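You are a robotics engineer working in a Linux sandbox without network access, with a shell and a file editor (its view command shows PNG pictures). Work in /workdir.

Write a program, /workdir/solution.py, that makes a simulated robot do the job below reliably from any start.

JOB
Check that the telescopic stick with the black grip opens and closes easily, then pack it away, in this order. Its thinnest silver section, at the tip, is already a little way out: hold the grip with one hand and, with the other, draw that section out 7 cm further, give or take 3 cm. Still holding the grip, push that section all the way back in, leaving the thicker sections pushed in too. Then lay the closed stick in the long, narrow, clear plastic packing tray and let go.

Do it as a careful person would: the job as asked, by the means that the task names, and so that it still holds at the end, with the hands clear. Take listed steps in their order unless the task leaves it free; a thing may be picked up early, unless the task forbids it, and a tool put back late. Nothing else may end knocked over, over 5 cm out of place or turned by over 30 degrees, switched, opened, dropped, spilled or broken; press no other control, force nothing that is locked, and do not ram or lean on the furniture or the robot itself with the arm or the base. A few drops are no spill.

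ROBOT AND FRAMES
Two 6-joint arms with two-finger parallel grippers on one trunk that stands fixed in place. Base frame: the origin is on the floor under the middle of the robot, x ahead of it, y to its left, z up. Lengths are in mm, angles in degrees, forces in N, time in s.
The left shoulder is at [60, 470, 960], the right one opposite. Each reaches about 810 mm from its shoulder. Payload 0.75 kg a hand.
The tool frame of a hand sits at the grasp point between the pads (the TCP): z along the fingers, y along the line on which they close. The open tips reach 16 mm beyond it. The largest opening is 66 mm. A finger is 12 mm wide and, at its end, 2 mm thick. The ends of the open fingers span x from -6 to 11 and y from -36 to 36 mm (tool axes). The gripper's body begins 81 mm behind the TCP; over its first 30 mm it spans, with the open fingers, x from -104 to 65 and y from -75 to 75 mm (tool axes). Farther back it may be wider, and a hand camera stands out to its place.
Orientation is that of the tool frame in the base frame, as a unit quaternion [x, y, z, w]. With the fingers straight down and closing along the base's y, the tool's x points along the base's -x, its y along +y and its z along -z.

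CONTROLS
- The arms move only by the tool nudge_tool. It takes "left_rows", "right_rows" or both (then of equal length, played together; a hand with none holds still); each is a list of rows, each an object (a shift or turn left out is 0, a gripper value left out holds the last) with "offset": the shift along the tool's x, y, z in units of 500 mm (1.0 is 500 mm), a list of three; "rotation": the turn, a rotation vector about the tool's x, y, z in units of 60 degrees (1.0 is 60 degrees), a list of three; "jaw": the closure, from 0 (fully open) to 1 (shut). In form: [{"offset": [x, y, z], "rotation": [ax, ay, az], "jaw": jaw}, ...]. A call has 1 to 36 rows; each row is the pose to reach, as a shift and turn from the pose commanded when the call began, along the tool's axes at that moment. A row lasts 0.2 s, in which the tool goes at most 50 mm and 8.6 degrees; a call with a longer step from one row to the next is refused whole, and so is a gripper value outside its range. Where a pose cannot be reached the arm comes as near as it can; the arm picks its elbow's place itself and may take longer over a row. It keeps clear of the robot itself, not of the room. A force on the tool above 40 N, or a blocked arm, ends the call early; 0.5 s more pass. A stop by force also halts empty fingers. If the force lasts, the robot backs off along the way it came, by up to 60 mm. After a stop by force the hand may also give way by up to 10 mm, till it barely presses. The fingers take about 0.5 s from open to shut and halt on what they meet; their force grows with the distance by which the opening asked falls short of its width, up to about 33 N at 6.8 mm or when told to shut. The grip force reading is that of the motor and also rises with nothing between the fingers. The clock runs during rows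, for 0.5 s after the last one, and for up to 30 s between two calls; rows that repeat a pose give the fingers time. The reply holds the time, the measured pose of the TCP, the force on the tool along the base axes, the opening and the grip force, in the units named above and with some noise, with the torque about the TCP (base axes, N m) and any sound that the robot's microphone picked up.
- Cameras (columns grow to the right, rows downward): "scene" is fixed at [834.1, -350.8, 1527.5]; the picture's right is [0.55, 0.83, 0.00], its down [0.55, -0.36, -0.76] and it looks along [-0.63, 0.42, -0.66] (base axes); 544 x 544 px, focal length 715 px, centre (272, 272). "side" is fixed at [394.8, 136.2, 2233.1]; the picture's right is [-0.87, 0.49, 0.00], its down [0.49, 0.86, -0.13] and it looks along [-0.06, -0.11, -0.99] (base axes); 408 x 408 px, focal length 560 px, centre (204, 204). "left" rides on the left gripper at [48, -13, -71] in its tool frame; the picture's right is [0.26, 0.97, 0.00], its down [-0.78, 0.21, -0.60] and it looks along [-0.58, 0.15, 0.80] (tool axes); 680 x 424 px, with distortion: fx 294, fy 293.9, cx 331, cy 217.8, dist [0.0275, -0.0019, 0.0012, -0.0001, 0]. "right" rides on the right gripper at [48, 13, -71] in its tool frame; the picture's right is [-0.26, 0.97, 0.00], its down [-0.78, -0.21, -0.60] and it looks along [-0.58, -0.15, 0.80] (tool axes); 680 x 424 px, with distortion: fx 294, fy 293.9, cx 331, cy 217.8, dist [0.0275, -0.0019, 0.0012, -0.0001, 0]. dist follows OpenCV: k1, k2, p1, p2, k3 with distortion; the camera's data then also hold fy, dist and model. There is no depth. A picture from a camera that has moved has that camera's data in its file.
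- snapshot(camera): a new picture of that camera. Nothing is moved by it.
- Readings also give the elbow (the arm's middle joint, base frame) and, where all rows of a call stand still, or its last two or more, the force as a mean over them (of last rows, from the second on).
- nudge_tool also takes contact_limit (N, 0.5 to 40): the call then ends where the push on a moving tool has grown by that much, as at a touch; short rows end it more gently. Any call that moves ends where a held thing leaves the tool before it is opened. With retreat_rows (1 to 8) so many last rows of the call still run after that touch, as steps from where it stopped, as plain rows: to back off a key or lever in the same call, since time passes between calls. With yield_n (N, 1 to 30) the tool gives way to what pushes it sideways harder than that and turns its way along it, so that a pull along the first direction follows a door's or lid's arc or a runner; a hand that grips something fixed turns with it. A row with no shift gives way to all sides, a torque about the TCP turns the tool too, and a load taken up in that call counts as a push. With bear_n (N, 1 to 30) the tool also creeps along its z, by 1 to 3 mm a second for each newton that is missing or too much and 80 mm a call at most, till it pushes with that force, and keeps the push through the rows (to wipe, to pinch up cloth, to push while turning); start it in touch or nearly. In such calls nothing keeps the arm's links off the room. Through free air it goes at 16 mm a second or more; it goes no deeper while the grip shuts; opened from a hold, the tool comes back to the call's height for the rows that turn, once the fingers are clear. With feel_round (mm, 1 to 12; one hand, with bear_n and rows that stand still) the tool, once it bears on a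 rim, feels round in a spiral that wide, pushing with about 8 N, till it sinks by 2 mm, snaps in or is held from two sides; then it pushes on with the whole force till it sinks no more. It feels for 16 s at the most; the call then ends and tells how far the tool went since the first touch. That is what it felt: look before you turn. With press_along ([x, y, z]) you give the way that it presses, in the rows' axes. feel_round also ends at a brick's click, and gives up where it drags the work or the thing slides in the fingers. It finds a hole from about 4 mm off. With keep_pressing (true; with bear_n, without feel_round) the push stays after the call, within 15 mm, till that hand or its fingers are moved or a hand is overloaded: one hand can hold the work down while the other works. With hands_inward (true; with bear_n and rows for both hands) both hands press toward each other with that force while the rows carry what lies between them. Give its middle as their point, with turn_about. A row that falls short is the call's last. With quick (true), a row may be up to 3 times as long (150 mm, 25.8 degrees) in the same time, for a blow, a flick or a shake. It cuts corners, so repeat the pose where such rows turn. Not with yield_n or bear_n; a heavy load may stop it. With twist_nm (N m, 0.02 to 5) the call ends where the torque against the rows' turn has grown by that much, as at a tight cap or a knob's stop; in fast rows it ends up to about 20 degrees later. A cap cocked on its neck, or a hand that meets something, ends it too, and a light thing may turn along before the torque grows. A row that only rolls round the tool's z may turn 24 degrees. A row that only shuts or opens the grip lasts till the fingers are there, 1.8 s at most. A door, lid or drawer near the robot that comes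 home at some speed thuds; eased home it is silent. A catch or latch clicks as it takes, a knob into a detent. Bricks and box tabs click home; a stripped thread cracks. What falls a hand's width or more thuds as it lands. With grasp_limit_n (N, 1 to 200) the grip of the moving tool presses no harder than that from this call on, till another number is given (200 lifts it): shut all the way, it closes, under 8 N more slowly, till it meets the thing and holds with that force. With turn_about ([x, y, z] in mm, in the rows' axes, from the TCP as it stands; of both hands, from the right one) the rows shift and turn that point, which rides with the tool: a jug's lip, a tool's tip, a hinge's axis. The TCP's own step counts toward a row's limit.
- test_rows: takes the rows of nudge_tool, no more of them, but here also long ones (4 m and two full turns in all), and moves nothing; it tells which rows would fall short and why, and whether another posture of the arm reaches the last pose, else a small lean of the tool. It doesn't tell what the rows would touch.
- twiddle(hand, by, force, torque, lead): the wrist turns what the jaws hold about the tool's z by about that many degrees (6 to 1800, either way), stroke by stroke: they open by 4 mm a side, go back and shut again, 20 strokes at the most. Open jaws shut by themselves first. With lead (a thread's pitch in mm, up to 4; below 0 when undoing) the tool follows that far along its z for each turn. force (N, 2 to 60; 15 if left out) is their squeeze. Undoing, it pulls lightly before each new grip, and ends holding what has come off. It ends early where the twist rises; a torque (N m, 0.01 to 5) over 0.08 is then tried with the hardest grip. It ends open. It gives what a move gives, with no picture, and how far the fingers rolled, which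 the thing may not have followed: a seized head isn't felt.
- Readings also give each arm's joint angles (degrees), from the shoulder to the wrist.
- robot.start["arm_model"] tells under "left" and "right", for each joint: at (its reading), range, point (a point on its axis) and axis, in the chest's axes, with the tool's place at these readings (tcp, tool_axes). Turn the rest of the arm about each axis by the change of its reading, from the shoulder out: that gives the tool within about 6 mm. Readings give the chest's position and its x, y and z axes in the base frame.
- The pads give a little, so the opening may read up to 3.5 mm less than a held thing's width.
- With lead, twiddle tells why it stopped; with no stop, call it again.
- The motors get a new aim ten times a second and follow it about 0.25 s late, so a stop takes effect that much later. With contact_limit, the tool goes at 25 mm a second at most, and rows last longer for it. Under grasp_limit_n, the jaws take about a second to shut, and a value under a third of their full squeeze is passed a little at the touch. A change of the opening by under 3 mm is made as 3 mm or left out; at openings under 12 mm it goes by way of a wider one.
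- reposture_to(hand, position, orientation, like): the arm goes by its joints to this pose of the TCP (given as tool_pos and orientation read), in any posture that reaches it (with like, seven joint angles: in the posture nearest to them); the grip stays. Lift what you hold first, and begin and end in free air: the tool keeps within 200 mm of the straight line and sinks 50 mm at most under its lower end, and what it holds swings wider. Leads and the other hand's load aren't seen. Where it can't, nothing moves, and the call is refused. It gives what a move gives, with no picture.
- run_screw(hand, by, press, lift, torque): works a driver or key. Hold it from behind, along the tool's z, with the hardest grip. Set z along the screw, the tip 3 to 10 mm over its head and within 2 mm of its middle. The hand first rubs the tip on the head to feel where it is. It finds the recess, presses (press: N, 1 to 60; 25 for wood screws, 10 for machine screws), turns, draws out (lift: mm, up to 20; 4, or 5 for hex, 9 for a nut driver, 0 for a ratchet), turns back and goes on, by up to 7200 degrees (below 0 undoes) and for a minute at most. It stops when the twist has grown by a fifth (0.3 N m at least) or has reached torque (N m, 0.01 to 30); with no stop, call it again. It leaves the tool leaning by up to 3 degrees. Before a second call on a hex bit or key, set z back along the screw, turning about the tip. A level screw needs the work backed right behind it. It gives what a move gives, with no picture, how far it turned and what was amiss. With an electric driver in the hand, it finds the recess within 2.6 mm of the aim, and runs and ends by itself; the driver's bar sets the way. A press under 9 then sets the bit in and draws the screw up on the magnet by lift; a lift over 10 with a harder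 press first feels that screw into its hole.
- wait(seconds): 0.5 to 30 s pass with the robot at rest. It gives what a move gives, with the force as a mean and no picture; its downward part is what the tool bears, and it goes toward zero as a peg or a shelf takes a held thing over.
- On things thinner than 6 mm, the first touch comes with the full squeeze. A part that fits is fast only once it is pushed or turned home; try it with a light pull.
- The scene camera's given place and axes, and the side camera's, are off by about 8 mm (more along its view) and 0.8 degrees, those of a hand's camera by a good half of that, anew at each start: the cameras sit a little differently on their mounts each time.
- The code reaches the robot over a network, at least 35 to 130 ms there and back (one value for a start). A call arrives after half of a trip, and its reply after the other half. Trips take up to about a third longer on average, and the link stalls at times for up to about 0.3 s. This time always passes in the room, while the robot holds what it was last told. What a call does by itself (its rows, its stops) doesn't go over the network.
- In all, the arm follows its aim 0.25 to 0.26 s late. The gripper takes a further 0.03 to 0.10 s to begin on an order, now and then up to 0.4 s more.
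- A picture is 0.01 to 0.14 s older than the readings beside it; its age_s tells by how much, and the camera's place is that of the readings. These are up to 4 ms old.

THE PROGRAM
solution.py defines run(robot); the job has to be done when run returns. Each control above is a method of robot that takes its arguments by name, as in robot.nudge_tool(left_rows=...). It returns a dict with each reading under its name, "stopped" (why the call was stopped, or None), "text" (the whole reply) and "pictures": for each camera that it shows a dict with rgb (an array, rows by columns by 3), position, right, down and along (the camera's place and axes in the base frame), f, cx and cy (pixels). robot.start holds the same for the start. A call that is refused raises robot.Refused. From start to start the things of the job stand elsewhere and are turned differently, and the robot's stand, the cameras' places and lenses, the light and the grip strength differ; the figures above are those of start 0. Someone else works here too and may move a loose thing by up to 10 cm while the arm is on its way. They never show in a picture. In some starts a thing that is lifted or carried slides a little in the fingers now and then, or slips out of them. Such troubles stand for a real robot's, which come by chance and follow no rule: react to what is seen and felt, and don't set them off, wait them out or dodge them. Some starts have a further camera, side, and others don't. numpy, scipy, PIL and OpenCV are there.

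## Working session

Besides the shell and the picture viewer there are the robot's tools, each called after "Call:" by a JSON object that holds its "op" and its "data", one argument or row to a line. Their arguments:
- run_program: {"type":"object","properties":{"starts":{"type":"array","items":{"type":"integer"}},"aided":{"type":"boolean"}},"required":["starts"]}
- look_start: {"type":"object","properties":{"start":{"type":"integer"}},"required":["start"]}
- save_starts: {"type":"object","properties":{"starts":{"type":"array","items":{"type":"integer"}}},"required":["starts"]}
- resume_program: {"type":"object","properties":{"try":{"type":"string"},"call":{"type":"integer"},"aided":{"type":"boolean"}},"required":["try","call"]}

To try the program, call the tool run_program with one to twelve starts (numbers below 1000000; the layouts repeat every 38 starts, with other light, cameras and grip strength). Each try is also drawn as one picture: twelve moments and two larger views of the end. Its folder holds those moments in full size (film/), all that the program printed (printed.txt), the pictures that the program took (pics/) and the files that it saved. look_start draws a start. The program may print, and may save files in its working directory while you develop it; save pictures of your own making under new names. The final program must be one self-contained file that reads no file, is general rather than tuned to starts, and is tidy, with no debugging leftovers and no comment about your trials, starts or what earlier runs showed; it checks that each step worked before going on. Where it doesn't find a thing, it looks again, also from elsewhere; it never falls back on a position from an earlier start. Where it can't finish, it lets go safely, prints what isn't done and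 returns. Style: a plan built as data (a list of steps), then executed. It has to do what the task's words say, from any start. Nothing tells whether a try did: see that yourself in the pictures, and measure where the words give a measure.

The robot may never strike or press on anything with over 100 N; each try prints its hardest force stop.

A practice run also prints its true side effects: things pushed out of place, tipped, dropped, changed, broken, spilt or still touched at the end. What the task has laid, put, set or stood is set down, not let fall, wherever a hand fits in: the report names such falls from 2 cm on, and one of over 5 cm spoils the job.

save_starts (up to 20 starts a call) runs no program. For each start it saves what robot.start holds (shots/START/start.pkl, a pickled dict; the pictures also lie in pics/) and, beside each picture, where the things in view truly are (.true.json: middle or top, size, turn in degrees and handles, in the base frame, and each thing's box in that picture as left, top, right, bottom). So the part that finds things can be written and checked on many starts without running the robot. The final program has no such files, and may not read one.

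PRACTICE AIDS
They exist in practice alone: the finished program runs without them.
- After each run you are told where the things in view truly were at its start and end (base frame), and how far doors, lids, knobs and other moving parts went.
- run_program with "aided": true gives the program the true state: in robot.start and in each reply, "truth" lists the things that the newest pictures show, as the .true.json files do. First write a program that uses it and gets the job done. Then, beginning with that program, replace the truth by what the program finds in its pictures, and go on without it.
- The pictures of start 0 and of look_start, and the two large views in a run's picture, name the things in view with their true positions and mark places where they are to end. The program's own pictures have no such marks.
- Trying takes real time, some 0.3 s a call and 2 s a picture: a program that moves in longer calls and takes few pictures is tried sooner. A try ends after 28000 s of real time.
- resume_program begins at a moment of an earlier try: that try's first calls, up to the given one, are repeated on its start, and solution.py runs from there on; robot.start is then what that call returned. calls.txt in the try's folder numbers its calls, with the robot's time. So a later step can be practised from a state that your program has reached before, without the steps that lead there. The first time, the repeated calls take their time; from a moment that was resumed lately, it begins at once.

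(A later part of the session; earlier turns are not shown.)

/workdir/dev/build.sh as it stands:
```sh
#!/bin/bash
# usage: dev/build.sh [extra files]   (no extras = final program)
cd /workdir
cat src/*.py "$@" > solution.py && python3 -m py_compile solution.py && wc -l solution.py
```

```bash
cd /workdir && cat src/d_belief.py
```

```text
# ---------------------------------------------------------------- fitting shapes to pictures

CROSSWISE = ("butt", "grip end", "collars", "cap", "ends", "ribs")


@dataclass(eq=False)
class Thing:
    """Something with a known outline. Its anchor is a pose on the table, or in the hand of its holder."""
    name: str
    outline: callable
    height: float = 0.0
    anchor: Pose = None
    holder: Arm = None
    lost: bool = True


@dataclass
class Match:
    """How well an outline lies on a picture: for each part, the probes in sight and those that met an edge."""
    state: np.ndarray
    spread: np.ndarray
    surprise: float
    contrast: float
    parts: dict

    def found(self, *parts):
        return sum(met for part, (met, _) in self.parts.items() if part in parts or not parts)

    def in_sight(self, *parts):
        return sum(seen for part, (_, seen) in self.parts.items() if part in parts or not parts)

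    def share(self, *parts):
        return self.found(*parts) / max(1, self.in_sight(*parts))

    @property
    def merit(self):
        return self.found() * (self.contrast - 0.01 * self.surprise ** 2)

    @property
    def good(self):
        return (self.found() >= 8 and self.share() > 0.65 and self.contrast > 0.2 and self.surprise < 5.5
                and self.found(*CROSSWISE) + 1.5 > 0.55 * self.in_sight(*CROSSWISE))

    @property
    def missing(self):
        """More of the thing should have shown."""
        return (not self.good and self.in_sight() - self.found() >= 6) or any(
            self.in_sight(part) >= least and self.share(part) < 0.3 for part, least in (("cap", 6), ("grip end", 5)))


class Tracing:
    """An outline laid on a picture: where its probes fall, and how they move with each of seven unknowns."""

    def __init__(self, view, maps, outline, model, at):
        self.maps, self.at = maps, at
        pose, out = model(at)
        self.probes = p = outline(pose.inverse().p, out)
        points = p["point"] + np.array([0 * p["outward"], -p["inner"][:, None] * p["outward"],
                                        p["outer"][:, None] * p["outward"], 0.5 * p["tangent"]])

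        def pixels(unknowns):
            pose, out = model(unknowns)
            return view.pixels(pose.carry(points + np.outer(p["slides"] * out, X)))

        self.pixels = pixels(at)
        self.slopes = np.stack([(pixels(at + 0.01 * e) - self.pixels) / 0.01 for e in np.eye(len(at))], -1)
        edge, _, outside, ahead = self.pixels
        normal = unit((ahead - edge) @ [[0, 1], [-1, 0]] + 1e-9)
        reach = (normal * (outside - edge)).sum(1)
        self.normal, self.scale = normal * np.sign(reach)[:, None], np.abs(reach) / p["outer"] + 1e-3
        self.across = np.einsum("ni,nik->nk", self.normal, self.slopes[0])
        self.is_dark = p["kind"] == DARK_EDGE
        self.in_frame = np.isfinite(sample(maps[0], edge, np.nan))

    def read(self, pixels):
        """The map that each probe goes by, at pixels shaped (..., probe, 2); NaN where something is in the way."""
        return np.where(self.is_dark, *(sample(m, pixels, np.nan) for m in self.maps))

    def contrast(self, guesses):
        """Inside less outside, for each guess of the unknowns and each probe."""
        edge, inside, outside = self.pixels[:3, None] + np.moveaxis(self.slopes[:3] @ (guesses - self.at).T, -1, 1)
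        close = np.where(self.probes["kind"] == PALE_PATCH, 1.0, np.clip(0.4 / self.scale, 0.35, 1))[:, None]
        return sum(np.nan_to_num(self.read(edge + share * (inside - edge)) - self.read(edge + share * (outside - edge)))
                   for share in (1.0, close)) / 2

    def edges(self, reach):
        """For each probe: the offset in pixels of the best edge within reach (or NaN), and whether it is in sight."""
        offsets = np.arange(-reach - 0.5, reach + 0.6, 0.5)
        flank = np.where(self.is_dark, 1.0, 1.5 * self.probes["half"] * self.scale + 1.6)

        def along(shift):
            return self.read(self.pixels[0] + (offsets[:, None] + shift * flank)[..., None] * self.normal)

        before, line, after = along(-1), (along(-0.3) + along(0.3)) / 2, along(1)
        answer = np.where(self.is_dark, before - after, line - (np.where(np.isnan(before), line, before) + after) / 2)
        low, mid, high = answer[:-2], answer[1:-1], answer[2:]
        peak = (mid >= low) & (mid > high) & (mid > np.where(self.is_dark, 0.1, 0.04))
        best = np.where(peak, mid * np.exp(-0.7 * (offsets[1:-1, None] / reach) ** 2), 0).argmax(0)
        low, mid, high, peak = (a[best, np.arange(len(best))] for a in (low, mid, high, peak))
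        offset = offsets[1:-1][best] + 0.25 * (low - high) / np.minimum(low - 2 * mid + high, -1e-6)
        behind = np.maximum(*(sample(self.maps[0], self.pixels[k], np.nan) * use for k, use in ((2, 1), (0, ~self.is_dark))))
        clear = np.isfinite(answer[np.abs(offsets) < 0.6]).all(0) & (behind < 0.6) & (self.probes["kind"] != PALE_PATCH)
        return np.where(peak & clear, offset, np.nan), clear


def fit_outline(view, maps, outline, model, count):
    """Find the unknowns (each of unit spread) that lay an outline on a picture: by chance first, then by its edges."""
    dice = np.random.default_rng(0)
    kept = np.zeros((1, count))
    for stride, guesses in ((300, 2500), (5, 1000), (3, 700), (2, 500), (1.2, 400), (0.7, 400)):
        tracing = Tracing(view, maps, outline, model, kept[0])
        moves = (tracing.across / np.maximum(tracing.scale, 0.5)[:, None])[tracing.in_frame]
        stiffness = np.eye(count) * (0.7 if stride > 10 else 2) + moves.T @ moves / (max(len(moves), 1) * (stride / 2) ** 2)
        steps = dice.standard_normal((guesses, count)) @ np.linalg.inv(np.linalg.cholesky(stiffness))
        tried = np.vstack([kept, kept[dice.integers(len(kept), size=guesses)] + steps])
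        score = tracing.contrast(tried).mean(1) - 0.004 * (tried ** 2).sum(1)
        kept = tried[np.argsort(-score)[:25]]
    unknowns = kept[0]
    for reach in (7, 5, 3, 2.5, 2.5):
        tracing = Tracing(view, maps, outline, model, unknowns)
        offset, in_sight = tracing.edges(reach)
        met = np.isfinite(offset)
        slopes, offset, step = tracing.across[met], offset[met], np.zeros(count)
        for _ in range(4):
            weight = 1 / (1 + ((offset - slopes @ step) / (reach / 3)) ** 2) / 1.2 ** 2
            stiffness = np.eye(count) + slopes.T @ (weight[:, None] * slopes)
            step = np.linalg.solve(stiffness, slopes.T @ (weight * offset) - unknowns)
        unknowns = unknowns + step
    met[met] = np.abs(offset - slopes @ step) < np.maximum(1.3, 0.6 * tracing.scale[met])
    names = tracing.probes["part"]
    in_sight &= met | (names != "ribs")     # these hardly show in the shade or through a wall
    parts = {str(part): (int(met[names == part].sum()), int(in_sight[names == part].sum())) for part in np.unique(names)}
    contrast = tracing.contrast(unknowns[None])[0, in_sight].sum() / max(1, in_sight.sum())
    return unknowns, np.linalg.inv(stiffness), contrast, parts


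def lying(x, y, yaw, height=TABLE_TOP + GRIP[2]):
    return Pose(np.array([x, y, height]), turn(Z * yaw))


def from_above(view, eye, xs, ys, height):
    """The pixels at which a level grid shows."""
    grid = np.stack([*np.meshgrid(xs, ys), np.full((len(ys), len(xs)), height)], -1)
    return view.pixels(eye.inverse().carry(grid))


def search_table(view, thing, eye, out, count=3):
    """The likeliest poses of a thing lying on the table, from a picture redrawn as if seen from above."""
    cell = 3.0
    xs, ys = np.arange(150, 900, cell), np.arange(-520, 560, cell)
    pixels = from_above(view, eye, xs, ys, TABLE_TOP + 10)
    maps = [cv2.GaussianBlur(sample(m, pixels), (0, 0), 0.8) for m in (view.dark, view.pale)]
    p = thing.outline(1000 * Z, out)
    points = p["point"] + np.outer(p["slides"] * out, X)
    half = int((np.linalg.norm(points, axis=1).max() + 24) / cell)
    best, best_yaw = np.full(pixels.shape[:2], -1.0), np.zeros(pixels.shape[:2])
    for yaw in np.arange(0, 360, 3.0):
        stencils = np.zeros((2, 2 * half + 1, 2 * half + 1), np.float32)
        for way, distance in ((1, -p["inner"]), (-1, p["outer"] + 2)):
            spots = np.round((points + distance[:, None] * p["outward"]) @ turn(Z * yaw).T / cell).astype(int) + half
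            np.add.at(stencils, ((p["kind"] != DARK_EDGE).astype(int), spots[:, 1], spots[:, 0]), way / len(p))
        score = sum(cv2.filter2D(m, -1, s, borderType=cv2.BORDER_CONSTANT) for m, s in zip(maps, stencils) if s.any())
        best_yaw, best = np.where(score > best, yaw, best_yaw), np.maximum(score, best)
    poses = []
    for _ in range(count):
        row, column = np.unravel_index(best.argmax(), best.shape)
        poses.append(Pose(np.array([xs[column], ys[row], TABLE_TOP + thing.height]), turn(Z * best_yaw[row, column])))
        best[np.hypot(xs - xs[column], ys[:, None] - ys[row]) < 45] = -1
    return poses


# ---------------------------------------------------------------- what is known of the scene

class Belief:
    """A Kalman filter over the two things, the cameras' true places and the errors of the arms' readings.

    A thing has six numbers beside its anchor: along, across, up, yaw, dip, and how far its tip section is out.
    """
    FIXED_CAMERA, HAND_CAMERA = (8, 8, 16, 0.6, 0.6, 0.6), (4.5, 4.5, 9, 0.45, 0.45, 0.45)
    ARM, ARM_AMISS = (1.0, 1.2, 1.5, 2.0, 2.0, 4.0, 4.0, 4.0, 3.0), (0.5, 0.5, 0.5, 1.5, 1.5, 1.5, 9.0, 9.0, 4.0)
    NUDGES = (0.3, 0.3, 0.05, 0.1, 0.02, 0.2), (7, 7, 1, 3, 0.5, 3)
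    SLIPS = (0.8, 0.1, 0.4, 0.2, 0.7, 0.3), (9, 0.5, 3, 2, 6, 8), (3, 0.3, 1, 1, 2, 45)

    def __init__(self, body, readings):
        self.arms = {arm.name: arm for arm in body.arms}
        spreads = {"stick": np.zeros(6), "tray": np.zeros(6), "scene": self.FIXED_CAMERA, "side": self.FIXED_CAMERA,
                   "left": self.ARM, "right": self.ARM, "left eye": self.HAND_CAMERA, "right eye": self.HAND_CAMERA}
        ends = np.cumsum([len(s) for s in spreads.values()])
        self.part = {name: slice(end - len(s), end) for (name, s), end in zip(spreads.items(), ends)}
        self.state, self.spread = np.zeros(ends[-1]), np.diag(np.concatenate(list(spreads.values())) ** 2)
        self.stick, self.tray = Thing("stick", stick_outline, GRIP[2]), Thing("tray", tray_outline)
        self.tip_home = False
        self.expect_out(30.0, 15)
        self.mounts = {name: arm.pose.inverse() @ View(name, readings["pictures"][name]).given
                       for name, arm in self.arms.items()}
        self.overview, self.calibrated = View("scene", readings["pictures"]["scene"]), set()
        self.last_joints = {name: arm.joints for name, arm in self.arms.items()}

    def hand(self, arm, state=None):
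        """Where a hand truly is."""
        error = (self.state if state is None else state)[self.part[arm.name]]
        return arm.tool(arm.joints + error[:6]).shifted(error[6:])

    def joints_for(self, arm, pose):
        """What an arm's joints will read when its hand truly is at a pose."""
        error = self.state[self.part[arm.name]]
        return arm.solve(pose.shifted(-error[6:])) - error[:6]

    def reading_for(self, arm, pose):
        return arm.tool(self.joints_for(arm, pose))

    def eye(self, view, state=None):
        state = self.state if state is None else state
        arm = self.arms.get(view.name)
        error = state[self.part[view.name + " eye" if arm else view.name]]
        given = self.hand(arm, state) @ self.mounts[view.name] if arm else view.given
        return given @ Pose(error[:3], turn(error[3:]))

    def place(self, thing, state=None):
        state = self.state if state is None else state
        anchor = self.hand(thing.holder, state) @ thing.anchor if thing.holder else thing.anchor
        if thing.name not in self.part:
            return anchor
        along, across, up, yaw, dip, _ = state[self.part[thing.name]]
        axes = turn(Z * yaw) @ turn(Y * dip)
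        return anchor @ Pose(np.array([0, across, up]) + along * axes[:, 0], axes)

    def out(self, state=None):
        """How far the tip section is out. Once home it is taken to stay so, lest a dark hand over it pass for the cap."""
        return 0.0 if self.tip_home else (self.state if state is None else state)[self.part["stick"]][5]

    def gap_to_tray(self, points):
        inside = np.abs(self.place(self.tray).inverse().carry(np.atleast_2d(points))[:, :2])
        return np.linalg.norm(np.maximum(inside - [TRAY_HALF_LENGTH, TRAY_HALF_WIDTH], 0), axis=1).min()

    def stick_gap(self, stick):
        return self.gap_to_tray(stick.carry(np.outer(np.linspace(STICK_REAR, STICK_FRONT + self.out(), 18), X)))

    def table_edge(self):
        """The x at which the wooden top ends, going from the tray toward the robot."""
        x, y, _ = self.place(self.tray).p
        xs = np.arange(x, x - 400, -4.0)
        pixels = from_above(self.overview, self.eye(self.overview), xs, y + np.arange(-250, 300, 4.0), TABLE_TOP)
        dark = sample(self.overview.dark, pixels, np.nan)
        wooden = (dark < 0.3).sum(0) / np.maximum(np.isfinite(dark).sum(0), 1)
        return xs[np.argmax(np.r_[wooden[5:] < 0.12, True]) + 4]

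    def put(self, thing, anchor, station, spreads, holder=None):
        """Start afresh with a thing, its anchor lying at a station along it."""
        part = self.part[thing.name]
        thing.anchor, thing.holder = anchor, holder
        self.state[part][:5], self.spread[part], self.spread[:, part] = [-station, 0, 0, 0, 0], 0, 0
        self.loosen(thing.name, spreads)

    def lay(self, thing, pose, spreads):
        """Put a thing down at about a pose (spreads along, across, in yaw and of the tip); the tray may prop the stick up."""
        propped = thing is self.stick and self.tray.anchor is not None and self.stick_gap(pose) < 6
        raised, up, dip = (7, 5, 1.5) if propped else (0, 0.4, 0.15)
        along, across, yaw, out = spreads
        self.put(thing, lying(*pose.p[:2], yaw_of(pose.R[:, 0]), TABLE_TOP + thing.height + raised), 0, [along, across, up, yaw, dip, out])

    def expect_out(self, out, spread):
        self.state[self.part["stick"]][5] = out
        self.loosen("stick", [0, 0, 0, 0, 0, spread])

    def loosen(self, name, spreads):
        self.spread[self.part[name], self.part[name]] += np.diag(np.square(spreads, dtype=float))

    def allow_for_travel(self):
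        """The arms' errors change as they move."""
        for name, arm in self.arms.items():
            travel = np.linalg.norm(arm.joints - self.last_joints[name])
            self.loosen(name, np.array(self.ARM) * min(0.08 + 0.04 * np.sqrt(travel), 0.5))
            self.last_joints[name] = arm.joints

    def maps(self, view, thing):
        """The picture's maps, with NaN where fingers or the stick are in front of the thing."""
        from_world, mask = self.eye(view).inverse(), np.zeros(view.dark.shape, np.uint8)

        def cover(pose, corners):
            corners = (from_world @ pose).carry(corners)
            if np.sum(corners[:, 2] > 5) >= 3:
                cv2.fillConvexPoly(mask, cv2.convexHull(np.int32(8 * view.pixels(corners[corners[:, 2] > 5]))), 1, shift=3)

        for arm, way in product(self.arms.values(), (1, -1)) if thing.name in self.part else ():
            cover(self.hand(arm), finger_hull(arm.width, way))
        mask = cv2.dilate(mask, np.ones((5, 5), np.uint8))
        if thing is self.tray and self.stick.anchor is not None:
            ring = np.array([turn(X * angle) @ Y for angle in range(0, 360, 30)])
            stations = np.r_[np.linspace(*GRIP[:2], 5), np.linspace(GRIP[1], COLLARS[0], 4)[1:], CAP[1] + self.out()]
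            for start, end in zip(stations, stations[1:]):
                radius = radius_at((start + end) / 2)
                cover(self.place(self.stick), np.vstack([radius * ring + start * X, radius * ring + end * X]))
        return [np.where(mask, np.float32("nan"), m) for m in (view.dark, view.pale)]

    def match(self, view, thing):
        """Fit a thing to a picture, within what the belief allows."""
        def seen(state):
            return self.eye(view, state).inverse() @ self.place(thing, state), self.out(state) * (thing is self.stick)

        def as_numbers(pose, out):
            return np.r_[pose.p, 2 * turn_of(pose.R @ expected.R.T), out]

        expected, out = seen(self.state)
        slopes = np.array([as_numbers(*seen(self.state + 0.01 * e)) - as_numbers(expected, out)
                           for e in np.eye(len(self.state))]).T / 0.01
        variances, axes = np.linalg.eigh(slopes @ self.spread @ slopes.T)
        basis = self.spread @ slopes.T @ axes[:, variances > 1e-4] / np.sqrt(variances[variances > 1e-4])
        unknowns, left_over, contrast, parts = fit_outline(view, self.maps(view, thing), thing.outline,
                                                           lambda u: seen(self.state + basis @ u), basis.shape[1])
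        state = self.state + basis @ unknowns
        surprise = np.linalg.norm(unknowns) + max(0.0, -2 - self.out(state)) * (thing is self.stick)
        return Match(state, self.spread - basis @ (np.eye(len(unknowns)) - left_over) @ basis.T, surprise, contrast, parts)

    def observe(self, view, thing):
        match = self.match(view, thing)
        if match.good:
            self.state, self.spread = match.state.copy(), match.spread.copy()
        return match

    def observe_fingers(self, view):
        """The open fingers, seen against the wood in their hand's own picture, tell how its camera sits."""
        arm = self.arms[view.name]
        if view.name not in self.calibrated and arm.width > 38:
            fingers = Thing("fingers", lambda eye, out: finger_outline(arm.width), anchor=Pose(0 * Z, np.eye(3)), holder=arm)
            match = self.match(view, fingers)
            if match.good and match.found() >= 24 and min(met for met, _ in match.parts.values()) >= 2:
                self.state, self.spread = match.state, match.spread
                self.calibrated.add(view.name)

    def keep(self):
        return self.state.copy(), self.spread.copy(), [(thing, thing.anchor, thing.holder) for thing in (self.stick, self.tray)]

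    def restore(self, kept):
        self.state, self.spread = kept[0].copy(), kept[1].copy()
        for thing, anchor, holder in kept[2]:
            thing.anchor, thing.holder = anchor, holder

    def search(self, view, thing):
        """Look for a thing anywhere on the table, and put it roughly where it is found."""
        before, tried = self.keep(), []
        for pose in search_table(view, thing, self.eye(view), self.out() * (thing is self.stick)):
            for half_turn in (0, 180):
                self.restore(before)
                self.lay(thing, Pose(pose.p, pose.R @ turn(Z * half_turn)), (8, 5, 3, 15))
                tried.append((self.match(view, thing), self.keep()))
        match, kept = max(tried, key=lambda t: t[0].good * t[0].merit)
        found = match.good and match.found() >= 28 and match.share() > 0.75 and match.found(*CROSSWISE) >= 10
        self.restore(kept if found else before)
        return found

    def update(self, views, thing):
        """Try in turn that a thing has stayed, that it or a hand is somewhat off, or that it lies elsewhere.

        Keeps what suits the pictures best, and gives the good matches by camera. A thing that is merely hidden is not lost.
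        """
        def guesses():
            free_hands = [view.name for view in views if self.arms.get(view.name) not in (None, thing.holder)]
            for rank, spreads in enumerate(() if thing.anchor is None else self.SLIPS if thing.holder else self.NUDGES):
                self.loosen(thing.name, spreads)
                for name in free_hands if rank and thing is self.stick else ():
                    self.loosen(name, self.ARM_AMISS)
                yield views
            for first in [] if thing.holder else views:
                if self.search(first, thing):
                    yield sorted(views, key=lambda view: view is not first)

        before = self.keep()
        best = 0.0, before, {}
        for rank, ordered in enumerate(guesses()):
            matches = {view.name: self.observe(view, thing) for view in ordered}
            missing = any(match.missing for match in matches.values())
            thing.lost |= missing and rank == 0
            good = {name: match for name, match in matches.items() if match.good}
            merit = sum(match.found() + 2 * match.found(*CROSSWISE) for match in good.values()) / (1 + 0.1 * rank)
            if merit > best[0]:
                best = merit, self.keep(), good
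            if good and not missing:
                break
            self.restore(before)
        self.restore(best[1])
        thing.lost &= not best[2]
        return best[2]
```

```bash
cd /workdir && cat src/f_job.py; cat dev/summ.py; cat dev/trace.py dev/hook.py dev/noside.py
```

```text
# ---------------------------------------------------------------- the job

RIGHT_READY = (20, 0, 92, 19, 81, -72)
LEFT_READY, LEFT_ASIDE = (57, 38, 42, 0, 92, -33), (85, 38, 42, 0, 92, -5)
FOLDED = (-54, 166, -80, 92, 0)
# A left hand that starts beyond the microphone folds back and turns round behind it.
BEHIND_MICROPHONE = [(-70, -30, 120, 0, 95, -20), (-75, -45, 145, -60, 85, 0), (-75, *FOLDED), (112, *FOLDED),
                     (112, -11, 140, -80, 92, 0), (112, 10, 102, -80, 92, 0), (80, 28, 66, -75, 88, 0), (58, 36, 45, -35, 85, -10)]
LOOKOUTS = [(LEFT_ASIDE, RIGHT_READY), (LEFT_ASIDE, (42, 15, 68, 0, 90, -48)), ((57, 38, 42, 0, 92, 95), (20, 15, 68, 0, 90, -50))]
HALF_OPEN = 44.0
SHUT = 1.8


class Job:
    def __init__(self, robot):
        self.robot, self.body = robot, Body(robot)
        self.left, self.right = self.body.arms
        self.belief = Belief(self.body, robot.start)
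        self.stick, self.tray = self.belief.stick, self.belief.tray
        self.planner = Planner(self.body, self.belief)
        self.fixed_cameras = [name for name in ("scene", "side") if name in robot.start["pictures"]]
        left_way = BEHIND_MICROPHONE * bool(self.left.joints[0] < 0) + [LEFT_READY]
        self.way_in = [(self.right, RIGHT_READY)] + [(self.left, posture) for posture in left_way]
        self.first_out = self.hold = self.cap_pitch = None
        self.drawn = self.pushed = False

    # ---- looking

    def pictures(self, *arms):
        self.belief.allow_for_travel()
        names = [arm.name for arm in arms] + self.fixed_cameras
        views = [View(name, self.robot.snapshot(camera=name)["pictures"][name]) for name in names]
        for view in views[:len(arms)]:
            self.belief.observe_fingers(view)
        return views

    def look(self, *arms):
        """Look with the fixed cameras and those of some hands; gives the good matches of the stick and of the tray."""
        views = self.pictures(*arms)
        return self.belief.update(views, self.stick), self.belief.update(views, self.tray)

    def stick_place(self):
        return self.belief.place(self.stick)

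    def off_place(self, place):
        """How far the closed stick's ends are from where they would be at a place: along, across and in height."""
        ends = np.outer([STICK_REAR, STICK_FRONT], X)
        return np.abs((self.stick_place().carry(ends) - place.carry(ends)) @ turn(Z * yaw_of(place.R[:, 0]))).max(0)

    def hand_for(self, place):
        """Where the hand that holds the stick has to be for the stick to be at a place."""
        return place @ self.stick_place().inverse() @ self.belief.hand(self.stick.holder)

    # ---- moving

    def insist(self, arm, motion):
        """Make a motion, going on after a stop or two."""
        for _ in range(3):
            stopped = motion()
            self.check_hold()
            if not stopped:
                return
        raise Trouble(f"the {arm.name} arm did not get there ({stopped})")

    def check_hold(self):
        """If the stick has slipped out of its hold, open that hand; the other may still have the cap, and lays it down."""
        if self.stick.holder and self.stick.holder.width < 10:
            other = self.body.other(self.stick.holder)
            self.let_go()
            if other.width < 20:
                self.belief.expect_out(self.belief.out(), 30)
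                self.body.glide(other, other.pose.shifted((TABLE_TOP + FINGERTIP + 5 - self.belief.hand(other).p[2]) * Z), step=10)
                self.body.jaws(other, HALF_OPEN)
            raise Trouble("the stick slipped out of the fingers")

    def move(self, arm, pose, within=1.5, step=28.0):
        """Take a hand along a line to where it truly is to be."""
        self.insist(arm, lambda: self.body.settle(arm, self.belief.reading_for(arm, pose), within, step))

    def jaws(self, arm, opening):
        self.insist(arm, lambda: self.body.jaws(arm, opening))

    def rise(self, arm):
        """Lift an empty hand until its fingertips are clear above the stick."""
        hand = self.belief.hand(arm)
        near = self.stick.anchor is not None and np.linalg.norm(self.stick_place().inverse().carry(hand.p)[1:]) < 50
        missing = (self.stick_place().p[2] if near else TABLE_TOP + GRIP[2]) + 42 - hand.p[2]
        if missing > 8:
            self.move(arm, hand.shifted(missing * Z), within=7)

    def travel(self, arm, posture):
        if np.abs(arm.joints - posture).max() > 3.5:
            self.rise(arm)
            self.insist(arm, lambda: self.body.swing(arm, np.array(posture, float)))

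    def clear_away(self, arm):
        self.travel(arm, LEFT_ASIDE if arm is self.left else RIGHT_READY)

    # ---- handling the stick

    def reach(self, hold):
        """Bring an open hand down around the stick, looking and correcting on the way."""
        arm, anchor, heights = hold.arm, self.stick.anchor, (0,)
        planned_cost = self.planner.pick_cost(hold, self.stick_place())
        fitted, opening = self.planner.fitted(hold, self.stick_place())
        if arm.width < opening - 4 or self.belief.hand(arm).gap(fitted.on(self.stick_place()))[0] > 25:
            self.travel(arm, self.belief.joints_for(arm, hold.on(self.stick_place()).shifted(HOVER * Z)))
            heights = HOVER, 20, 0
        for height in heights:
            wanted = HALF_OPEN if height == HOVER else opening
            if abs(arm.width - wanted) > 4:
                self.jaws(arm, wanted)
            tolerance = 2.2 + height / 10 * opening / HALF_OPEN
            for _ in range(5):
                self.move(arm, fitted.on(self.stick_place()).shifted(height * Z), within=0.8 * tolerance)
                seen, _ = self.look(arm)
                if arm.name not in seen:
                    raise Trouble(f"the {arm.name} hand does not see the stick")
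                if self.stick.anchor is not anchor or self.planner.pick_cost(hold, self.stick_place()) > planned_cost + 12:
                    raise Trouble("things lie otherwise than was planned for")
                fitted, opening = self.planner.fitted(hold, self.stick_place())
                hand, goal = self.belief.hand(arm), fitted.on(self.stick_place()).shifted(height * Z)
                distance = off_by(hand, goal)
                if distance < tolerance and hand.gap(goal)[1] < tolerance + 0.5:
                    break
            if distance > 2.5 * tolerance:
                raise Trouble(f"the {arm.name} hand stays {distance:.0f} mm off the stick")
        return opening

    def close_on(self, hold):
        opening = self.reach(hold)
        self.jaws(hold.arm, 0)
        if not -4 < hold.arm.width - 2 * radius_at(hold.station) < 1.3:
            self.jaws(hold.arm, opening)
            self.rise(hold.arm)
            raise Trouble(f"the {hold.arm.name} hand did not get hold of the stick")

    def take(self, hold):
        """Grasp the lying stick, which the pads then centre and align."""
        self.clear_away(self.body.other(hold.arm))
        self.close_on(hold)
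        held = self.belief.hand(hold.arm).inverse() @ self.stick_place()
        along, across = unit(held.R[:, 0] * [1, 0, 1]), np.sign(held.R[1, 1]) * Y
        anchor = Pose(held.carry(hold.station * X) * [1, 0, 1], np.column_stack([along, across, np.cross(along, across)]))
        self.belief.put(self.stick, anchor, hold.station, [2, 0.4, 1.5, 0.6, 1.0, 0.5], hold.arm)
        self.hold = hold

    def let_go(self, opening=HALF_OPEN):
        arm = self.stick.holder
        self.belief.lay(self.stick, self.stick_place(), (4, 4, 1.5, 0.5))
        self.hold, self.drawn = None, self.pushed
        self.jaws(arm, opening)

    def lift(self):
        """Raise the held stick, and see that it hangs level and high enough to pass over the tray."""
        for _ in range(3):
            here = self.stick_place()
            place = lying(*here.p[:2], yaw_of(here.R[:, 0]), CARRY_HEIGHT)
            place = rolled(place, turn_of(place.R.T @ here.R)[0])
            if self.off_place(place)[2] < 6:
                return
            self.move(self.hold.arm, self.hand_for(place), within=4, step=14)
            self.look(self.hold.arm)
        if self.off_place(place)[2] > 9:
            raise Trouble("the stick droops in the fingers")

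    def carry(self, place, height):
        self.move(self.hold.arm, self.hand_for(place.shifted((height - place.p[2]) * Z)), within=4, step=18)

    def set_down(self, place):
        arm, here = self.hold.arm, self.stick_place()
        if self.planner.in_the_way(here, place):
            self.lift()
        elif here.p[2] < place.p[2] + 3:
            self.move(arm, self.belief.hand(arm).shifted(6 * Z), within=4)
        self.carry(place, self.stick_place().p[2])
        self.move(arm, self.hand_for(place), within=3, step=10)
        self.let_go(self.planner.fitted(self.hold, place)[1])
        self.rise(arm)
        self.look(arm)

    def put_back(self, holds):
        """Lay the held stick on the bare table, where one of these holds can be taken."""
        arm, here = self.hold.arm, self.stick_place()
        self.clear_away(self.body.other(arm))
        place, cost = self.planner.work_place(
            holds, here, lambda place: self.planner.strain(arm, self.hand_for(place), self.hand_for(place).shifted(HOVER * Z)))
        if not np.isfinite(cost):
            raise Trouble("there is no place to lay the stick down")
        self.set_down(place)

    def fetch(self, holds_now):
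        """Shift the stick, by either hand, until one of the best holds is easy; then take that."""
        if self.hold:
            self.put_back(holds_now())
        for strokes in range(6):
            holds, here = holds_now(), self.stick_place()
            hold, extra = self.planner.direct_hold(holds, here)
            if extra < 8 or strokes == 5:
                break
            goal, cost = self.planner.work_place(holds, here, lambda place: 15 * self.planner.in_the_way(here, place))
            stroke = self.planner.stroke(here, goal) if np.isfinite(cost) else None
            if stroke is None or here.gap(stroke[1])[0] < 8:
                break
            self.take(stroke[0])
            self.set_down(stroke[1])
        if not np.isfinite(extra):
            raise Trouble("the stick cannot be brought within reach")
        self.take(hold)

    def slide_tip(self, goal, tolerance, press=0.0):
        """With the right hand on the cap, slide the tip section until it is seen to be `goal` mm out.

        The soft arms give, so the hand is sent beyond the goal; to `press` it home, that much farther and back.
        """
        give = 9.0
        for _ in range(4):
            if self.stick_place().carry((CAP_STATION + self.belief.out()) * X)[2] < CARRY_HEIGHT - 13:
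                self.lift()
            self.close_on(Hold(self.right, CAP_STATION + self.belief.out(), self.cap_pitch, bite=11))
            distance = goal - self.belief.out()
            way = -1 if press else np.sign(distance)
            for shift in [distance + way * (give + press)] + [press] * bool(press):
                hand = self.belief.hand(self.right).shifted(shift * self.stick_place().R[:, 0])
                self.body.glide(self.right, self.belief.reading_for(self.right, hand), step=7, straight=True)
            self.belief.expect_out(max(goal, 1.0), 3 + abs(distance) / 20)
            self.belief.loosen("stick", [2, 0, 0.5, 0.5, 1.5, 0])
            self.check_hold()
            kept_cap = self.right.width > CAP[2]
            self.jaws(self.right, HALF_OPEN)
            seen, _ = self.look(self.right, self.left)
            if any(match.found("cap") >= 4 for match in seen.values()) and abs(self.belief.out() - goal) < tolerance:
                return
            give = np.clip(give + kept_cap * way * (goal - self.belief.out()), 4, give + 12)
        raise Trouble(f"the tip section stays {self.belief.out():.0f} mm out instead of {goal:.0f} mm")

    # ---- what is still to do

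    def untried(self):
        return not self.pushed or self.belief.out() > 2 * SHUT

    def unpacked(self):
        return self.hold is not None or np.any(self.off_place(self.planner.in_tray()) > (8, 11, 5))

    def holds_grip(self):
        return self.hold is not None and self.hold in self.planner.grips()

    def hold_gets_to_tray(self):
        if self.hold is None or abs(self.hold.station - BALANCE) > 50:
            return False
        _, cost = self.planner.roll_in_tray(self.hold.arm, self.hand_for)
        return cost <= min(self.planner.carrying_holds().values()) + REGRASP_COST

    # ---- the steps

    def get_ready(self):
        while self.way_in:
            self.travel(*self.way_in[0])
            del self.way_in[0]
        for arm in self.body.arms:
            self.body.measure_play(arm)

    def find(self):
        for lookout in [None] + LOOKOUTS:
            for arm, posture in zip(self.body.arms, lookout or ()):
                if arm is not self.stick.holder:
                    self.travel(arm, posture)
            views = self.pictures(*self.body.arms) if lookout or self.first_out else self.pictures()
            stick_seen, tray_seen = (self.belief.update(views, thing) for thing in (self.stick, self.tray))
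            if stick_seen and tray_seen:
                self.first_out = self.first_out or self.belief.out()
                return
        if not stick_seen or self.tray.lost:
            raise Trouble(f"the {'tray' if stick_seen else 'stick'} is not to be seen")

    def take_grip(self):
        self.fetch(self.planner.grips)

    def hold_out(self):
        self.lift()
        (place, self.cap_pitch), cost = self.planner.presenting(self.hold, self.hand_for, self.stick_place(), self.first_out + DRAW)
        if not np.isfinite(cost):
            raise Trouble("the right hand cannot get to the tip")
        if np.any(self.off_place(place) > 7):
            self.rise(self.right)
            self.carry(place, CARRY_HEIGHT)
            self.look(self.left, self.right)

    def draw_tip(self):
        if self.belief.out() > self.first_out + 15:
            self.slide_tip(self.first_out, 10)
        self.slide_tip(self.first_out + DRAW, 12)
        self.drawn = True

    def push_tip(self):
        self.slide_tip(0.0, SHUT, press=16)
        self.pushed = self.belief.tip_home = True

    def take_for_tray(self):
        if not np.isfinite(min(self.planner.carrying_holds().values())):
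            raise Trouble("the tray is out of reach")
        self.fetch(self.planner.carrying_holds)

    def pack(self):
        arm, other, anchor = self.hold.arm, self.body.other(self.hold.arm), self.tray.anchor
        self.clear_away(other)
        self.lift()
        roll, cost = self.planner.roll_in_tray(arm, self.hand_for)
        if not np.isfinite(cost):
            raise Trouble("the tray is out of reach with this hold")
        self.carry(self.planner.release_place(roll), CARRY_HEIGHT + roll / 7)
        if (posture := self.planner.watching(other)) is not None:
            self.travel(other, posture)
        for higher, tolerance in ((10, (3.0, 3.5, 6.0)), (0, (2.5, 3.0, 4.0))):
            for moves in range(7):
                stick_seen, _ = self.look(arm, other)
                if not stick_seen or self.tray.lost or self.tray.anchor is not anchor:
                    raise Trouble("the tray or the stick is not where it was")
                place = self.planner.release_place(roll, higher)
                if np.all(self.off_place(place) / tolerance < 1 + moves / 10) or moves == 6:
                    break
                self.move(arm, self.hand_for(place), within=0.8 * tolerance[0], step=10)
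        if np.any(self.off_place(place) > (4.5, 6, 7)):
            raise Trouble("the stick does not get in line with the tray")
        self.let_go(arm.width + 9)
        self.body.glide(arm, arm.pose @ Pose(-28 * Z, np.eye(3)), step=10, straight=True)
        self.look(arm, other)

    def check(self):
        for arm in (self.right, self.left):
            self.clear_away(arm)
        self.belief.tip_home = False
        self.belief.expect_out(0.0, 1)
        self.find()
        self.belief.tip_home = not self.untried()
        if self.unpacked() or self.untried():
            raise Trouble("the stick does not lie closed in the tray")

    def leave_safely(self):
        """Lay down what is held, and take the hands away."""
        with suppress(Trouble, self.robot.Refused):
            if self.hold:
                self.put_back({self.hold: 0.0})
        with suppress(Trouble, self.robot.Refused):
            if self.hold:
                self.move(self.hold.arm, self.belief.hand(self.hold.arm).shifted((self.planner.in_tray(9).p - self.stick_place().p) * Z))
        if self.hold:
            self.let_go()
        for arm in () if self.way_in else (self.right, self.left):
            with suppress(Trouble, self.robot.Refused):
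                self.clear_away(arm)


@dataclass
class Step:
    purpose: str
    action: callable
    needed: callable = lambda job: True


PLAN = [
    Step("bring both hands over the table", Job.get_ready, lambda job: job.way_in),
    Step("find the stick and the tray", Job.find),
    Step("take the black grip in the left hand", Job.take_grip, lambda job: job.untried() and not job.holds_grip()),
    Step("hold the tip out to the right hand", Job.hold_out, Job.untried),
    Step("draw the tip section out by 7 cm", Job.draw_tip, lambda job: not job.drawn),
    Step("push the tip section all the way in", Job.push_tip, Job.untried),
    Step("take a hold that gets to the tray", Job.take_for_tray, lambda job: job.unpacked() and not job.hold_gets_to_tray()),
    Step("lay the stick in the tray", Job.pack, Job.unpacked),
    Step("clear the hands away and see that the stick lies in the tray", Job.check),
]
PASSES = 12


def run(robot):
    """Go through the plan; after a setback go through it again, leaving out what is done."""
    job, index = Job(robot), 0
    for _ in range(PASSES):
        try:
            for index, step in enumerate(PLAN):
                if step.needed(job):
                    step.action(job)
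        except (Trouble, robot.Refused) as trouble:
            print(f"Setback while trying to {PLAN[index].purpose}: {trouble}.")
        else:
            print("The stick has been opened and closed, and lies in the tray.")
            return
    job.leave_safely()
    print("Not done: " + "; ".join(step.purpose for step in PLAN[index:]) + ".")
import sys,re,glob,numpy as np
np.set_printoptions(precision=1,suppress=True,linewidth=200)
for d in [d for a in sys.argv[1:] for d in sorted(glob.glob(f'/workdir/runs/{a}*'))]:
    L=open(d+'/dbg.txt').read().split('\n'); txt='\n'.join(L)
    holds=[re.sub(r'.*close_on (\w)\w+ (\S+) (\S+)',r'\1\2\3',l) for l in L if 'close_on' in l]
    def T(l):
        m=re.search(r'\|T \[(.*?)\] yaw(\S+)',l); return m and (np.array(m[1].split(),float),float(m[2]))
    k=[i for i,l in enumerate(L) if 'let_go' in l]; rel=''
    if k:
        s=[l for l in L[:k[-1]] if re.match(r'   #\d+ stick',l)][-1]; t=[T(l) for l in L[:k[-1]] if re.match(r'   #\d+ tray',l) and T(l)]
        if T(s) and t:
            a=np.radians(t[-1][1]); u=np.array([np.cos(a),np.sin(a),0]); u*=-np.sign(u[1]); v=T(s)[0]-t[-1][0]
            rel=f'rel along{v@u+17:.1f} across{v@np.cross([0,0,1],u):.1f} drop{T(s)[0][2]-945:.0f}'
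    miss=[np.linalg.norm(np.array(m.split(),float)) for m in re.findall(r'miss\[(.*?)\]',txt)]
    f=re.findall(r'force ([\d.]+)',txt)
    print(d.split('/')[-1],'side' if 'side:' in txt else 'NOSIDE',f'F{f[0] if f else 0}',' '.join(holds),rel,f'maxmiss{max(miss+[0]):.0f}',re.findall(r'cal(\[.*?\])',txt)[-1].replace("'",''),'stops',txt.count('!!'))
    for l in L:
        if l.startswith(('Setback','Not done','Trace')): print('    ',l[:150])
import pickle
np.set_printoptions(precision=1,suppress=True,linewidth=200)
class Spy:
    """dev wrapper: logs every call"""
    def __init__(s,robot): s._r=robot; s.start=robot.start; s.Refused=robot.Refused; s.log=[('start',{},robot.start)]; s.last=robot.start
    def __getattr__(s,n):
        f=getattr(s._r,n)
        def call(**k):
            r=f(**k); s.log.append((n,k,r)); s.last=r
            if r['stopped'] or 'out of reach' in r['text']: print('  !!',len(s.log)-1,(r['stopped'] or '')[11:75],[l for l in r['text'].split('\n') if 'reach' in l])
            return r
        return call
    def save(s): pickle.dump(s.log,open('log.pkl','wb'))
def truth(rep,name):
    t=rep['truth']
    for x in (t if isinstance(t,list) else t['things']):
        if x['name']==name: return x

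# ---- dev hook
import traceback
def _show(m): return f"{'' if m.good else 'BAD '}{m.found()}/{m.in_sight()} x{m.found(*CROSSWISE)}/{m.in_sight(*CROSSWISE)} c{m.contrast:.2f} s{m.surprise:.1f}"
_run=run; _obs=Belief.observe; _upd=Belief.update; _R=[None]; _L=[]
def _observe(self,view,thing):
    m=_obs(self,view,thing); _L.append(f'{view.name}:{_show(m)}'); return m
Belief.observe=_observe
def _truth(name):
    for e in _R[0].log[::-1][:5]:
        if 'truth' in e[2]:
            x=truth(e[2],name)
            if x: return x
def _update(self,views,thing):
    _L.clear(); r=_upd(self,views,thing); s=''
    if thing.anchor is not None:
        P=self.place(thing); s=f'{P.p} yaw{yaw_of(P.R[:,0]):.1f}'
        if thing is self.stick: s+=f' dip{-np.degrees(np.arcsin(P.R[2,0])):.1f} out{self.out():.1f}'
        t=_truth('telescopic stick' if thing is self.stick else 'clear packing tray')
        if t:
            s+=f' |T {np.array(t["centre"],float)} yaw{t["yaw"]}'
            tip=_truth('stick tip section') if thing is self.stick else None
            if tip: d=np.array(tip['centre'],float)-t['centre']; s+=f' tip{np.linalg.norm(d):.1f} dz{d[2]:.1f}'
    print(f'   #{len(_R[0].log)-1} {thing.name} {s}\n        '+' | '.join(_L)); return r
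Belief.update=_update
def _wrap(cls,name):
    f=getattr(cls,name)
    def g(self,*a,**k):
        def d(x): return f'{x.arm.name} {x.station:.0f} p{x.pitch}' if isinstance(x,Hold) else f'{x.p}' if isinstance(x,Pose) else x.name if isinstance(x,Arm) else str(x)
        print(f' > #{len(_R[0].log)-1} {name}',*map(d,a)); r=f(self,*a,**k)
        if name in('close_on',): print('   width',a[0].arm.width,'force',_R[0].last.get(a[0].arm.name+'_grasp_force'))
        return r
    setattr(cls,name,g)
for _n in ('close_on','let_go','carry','slide_tip','lift','set_down'): _wrap(Job,_n)
_mv=Job.move
def _move(self,arm,pose,*a,**k):
    n=len(_R[0].log); _mv(self,arm,pose,*a,**k); h=self.belief.hand(arm); l=_R[0].log[-1][2]
    print(f'   #{len(_R[0].log)-1} move {arm.name} {pose.p} miss{h.p-pose.p} {h.gap(pose)[1]:.1f}deg n{len(_R[0].log)-n} F{np.array(l[arm.name+"_ft_force"])} elbow{arm.links(arm.joints)[0][2]:.0f}')
Job.move=_move
def _step(f):
    def g(job):
        t=[e[2]['time_s'] for e in _R[0].log if 'time_s' in e[2]][-1]
        print(f'== {f.__name__} #{len(_R[0].log)-1} t{t} cal{sorted(job.belief.calibrated)} '+(f"play {job.left.play} {job.right.play}" if f.__name__=="find" else "")); f(job)
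    return g
for _s in PLAN: _s.action=_step(_s.action)
def run(robot):
    import io,contextlib
    _R[0]=robot=Spy(robot); buf=io.StringIO()
    try:
        with contextlib.redirect_stdout(buf):
            try: _run(robot)
            except Exception: traceback.print_exc(file=buf)
    finally:
        open('dbg.txt','w').write(buf.getvalue()); robot.save()
        print('\n'.join(l for l in buf.getvalue().split('\n') if not l.startswith(('   ',' > ','== ')) )[-1500:])

_init=Job.__init__
def _noside(self,robot):
    _init(self,robot); print('native cameras',self.fixed_cameras); self.fixed_cameras=['scene']
Job.__init__=_noside
```

```bash
cd /workdir && dev/build.sh dev/trace.py dev/hook.py
```

```text
1410 solution.py
```

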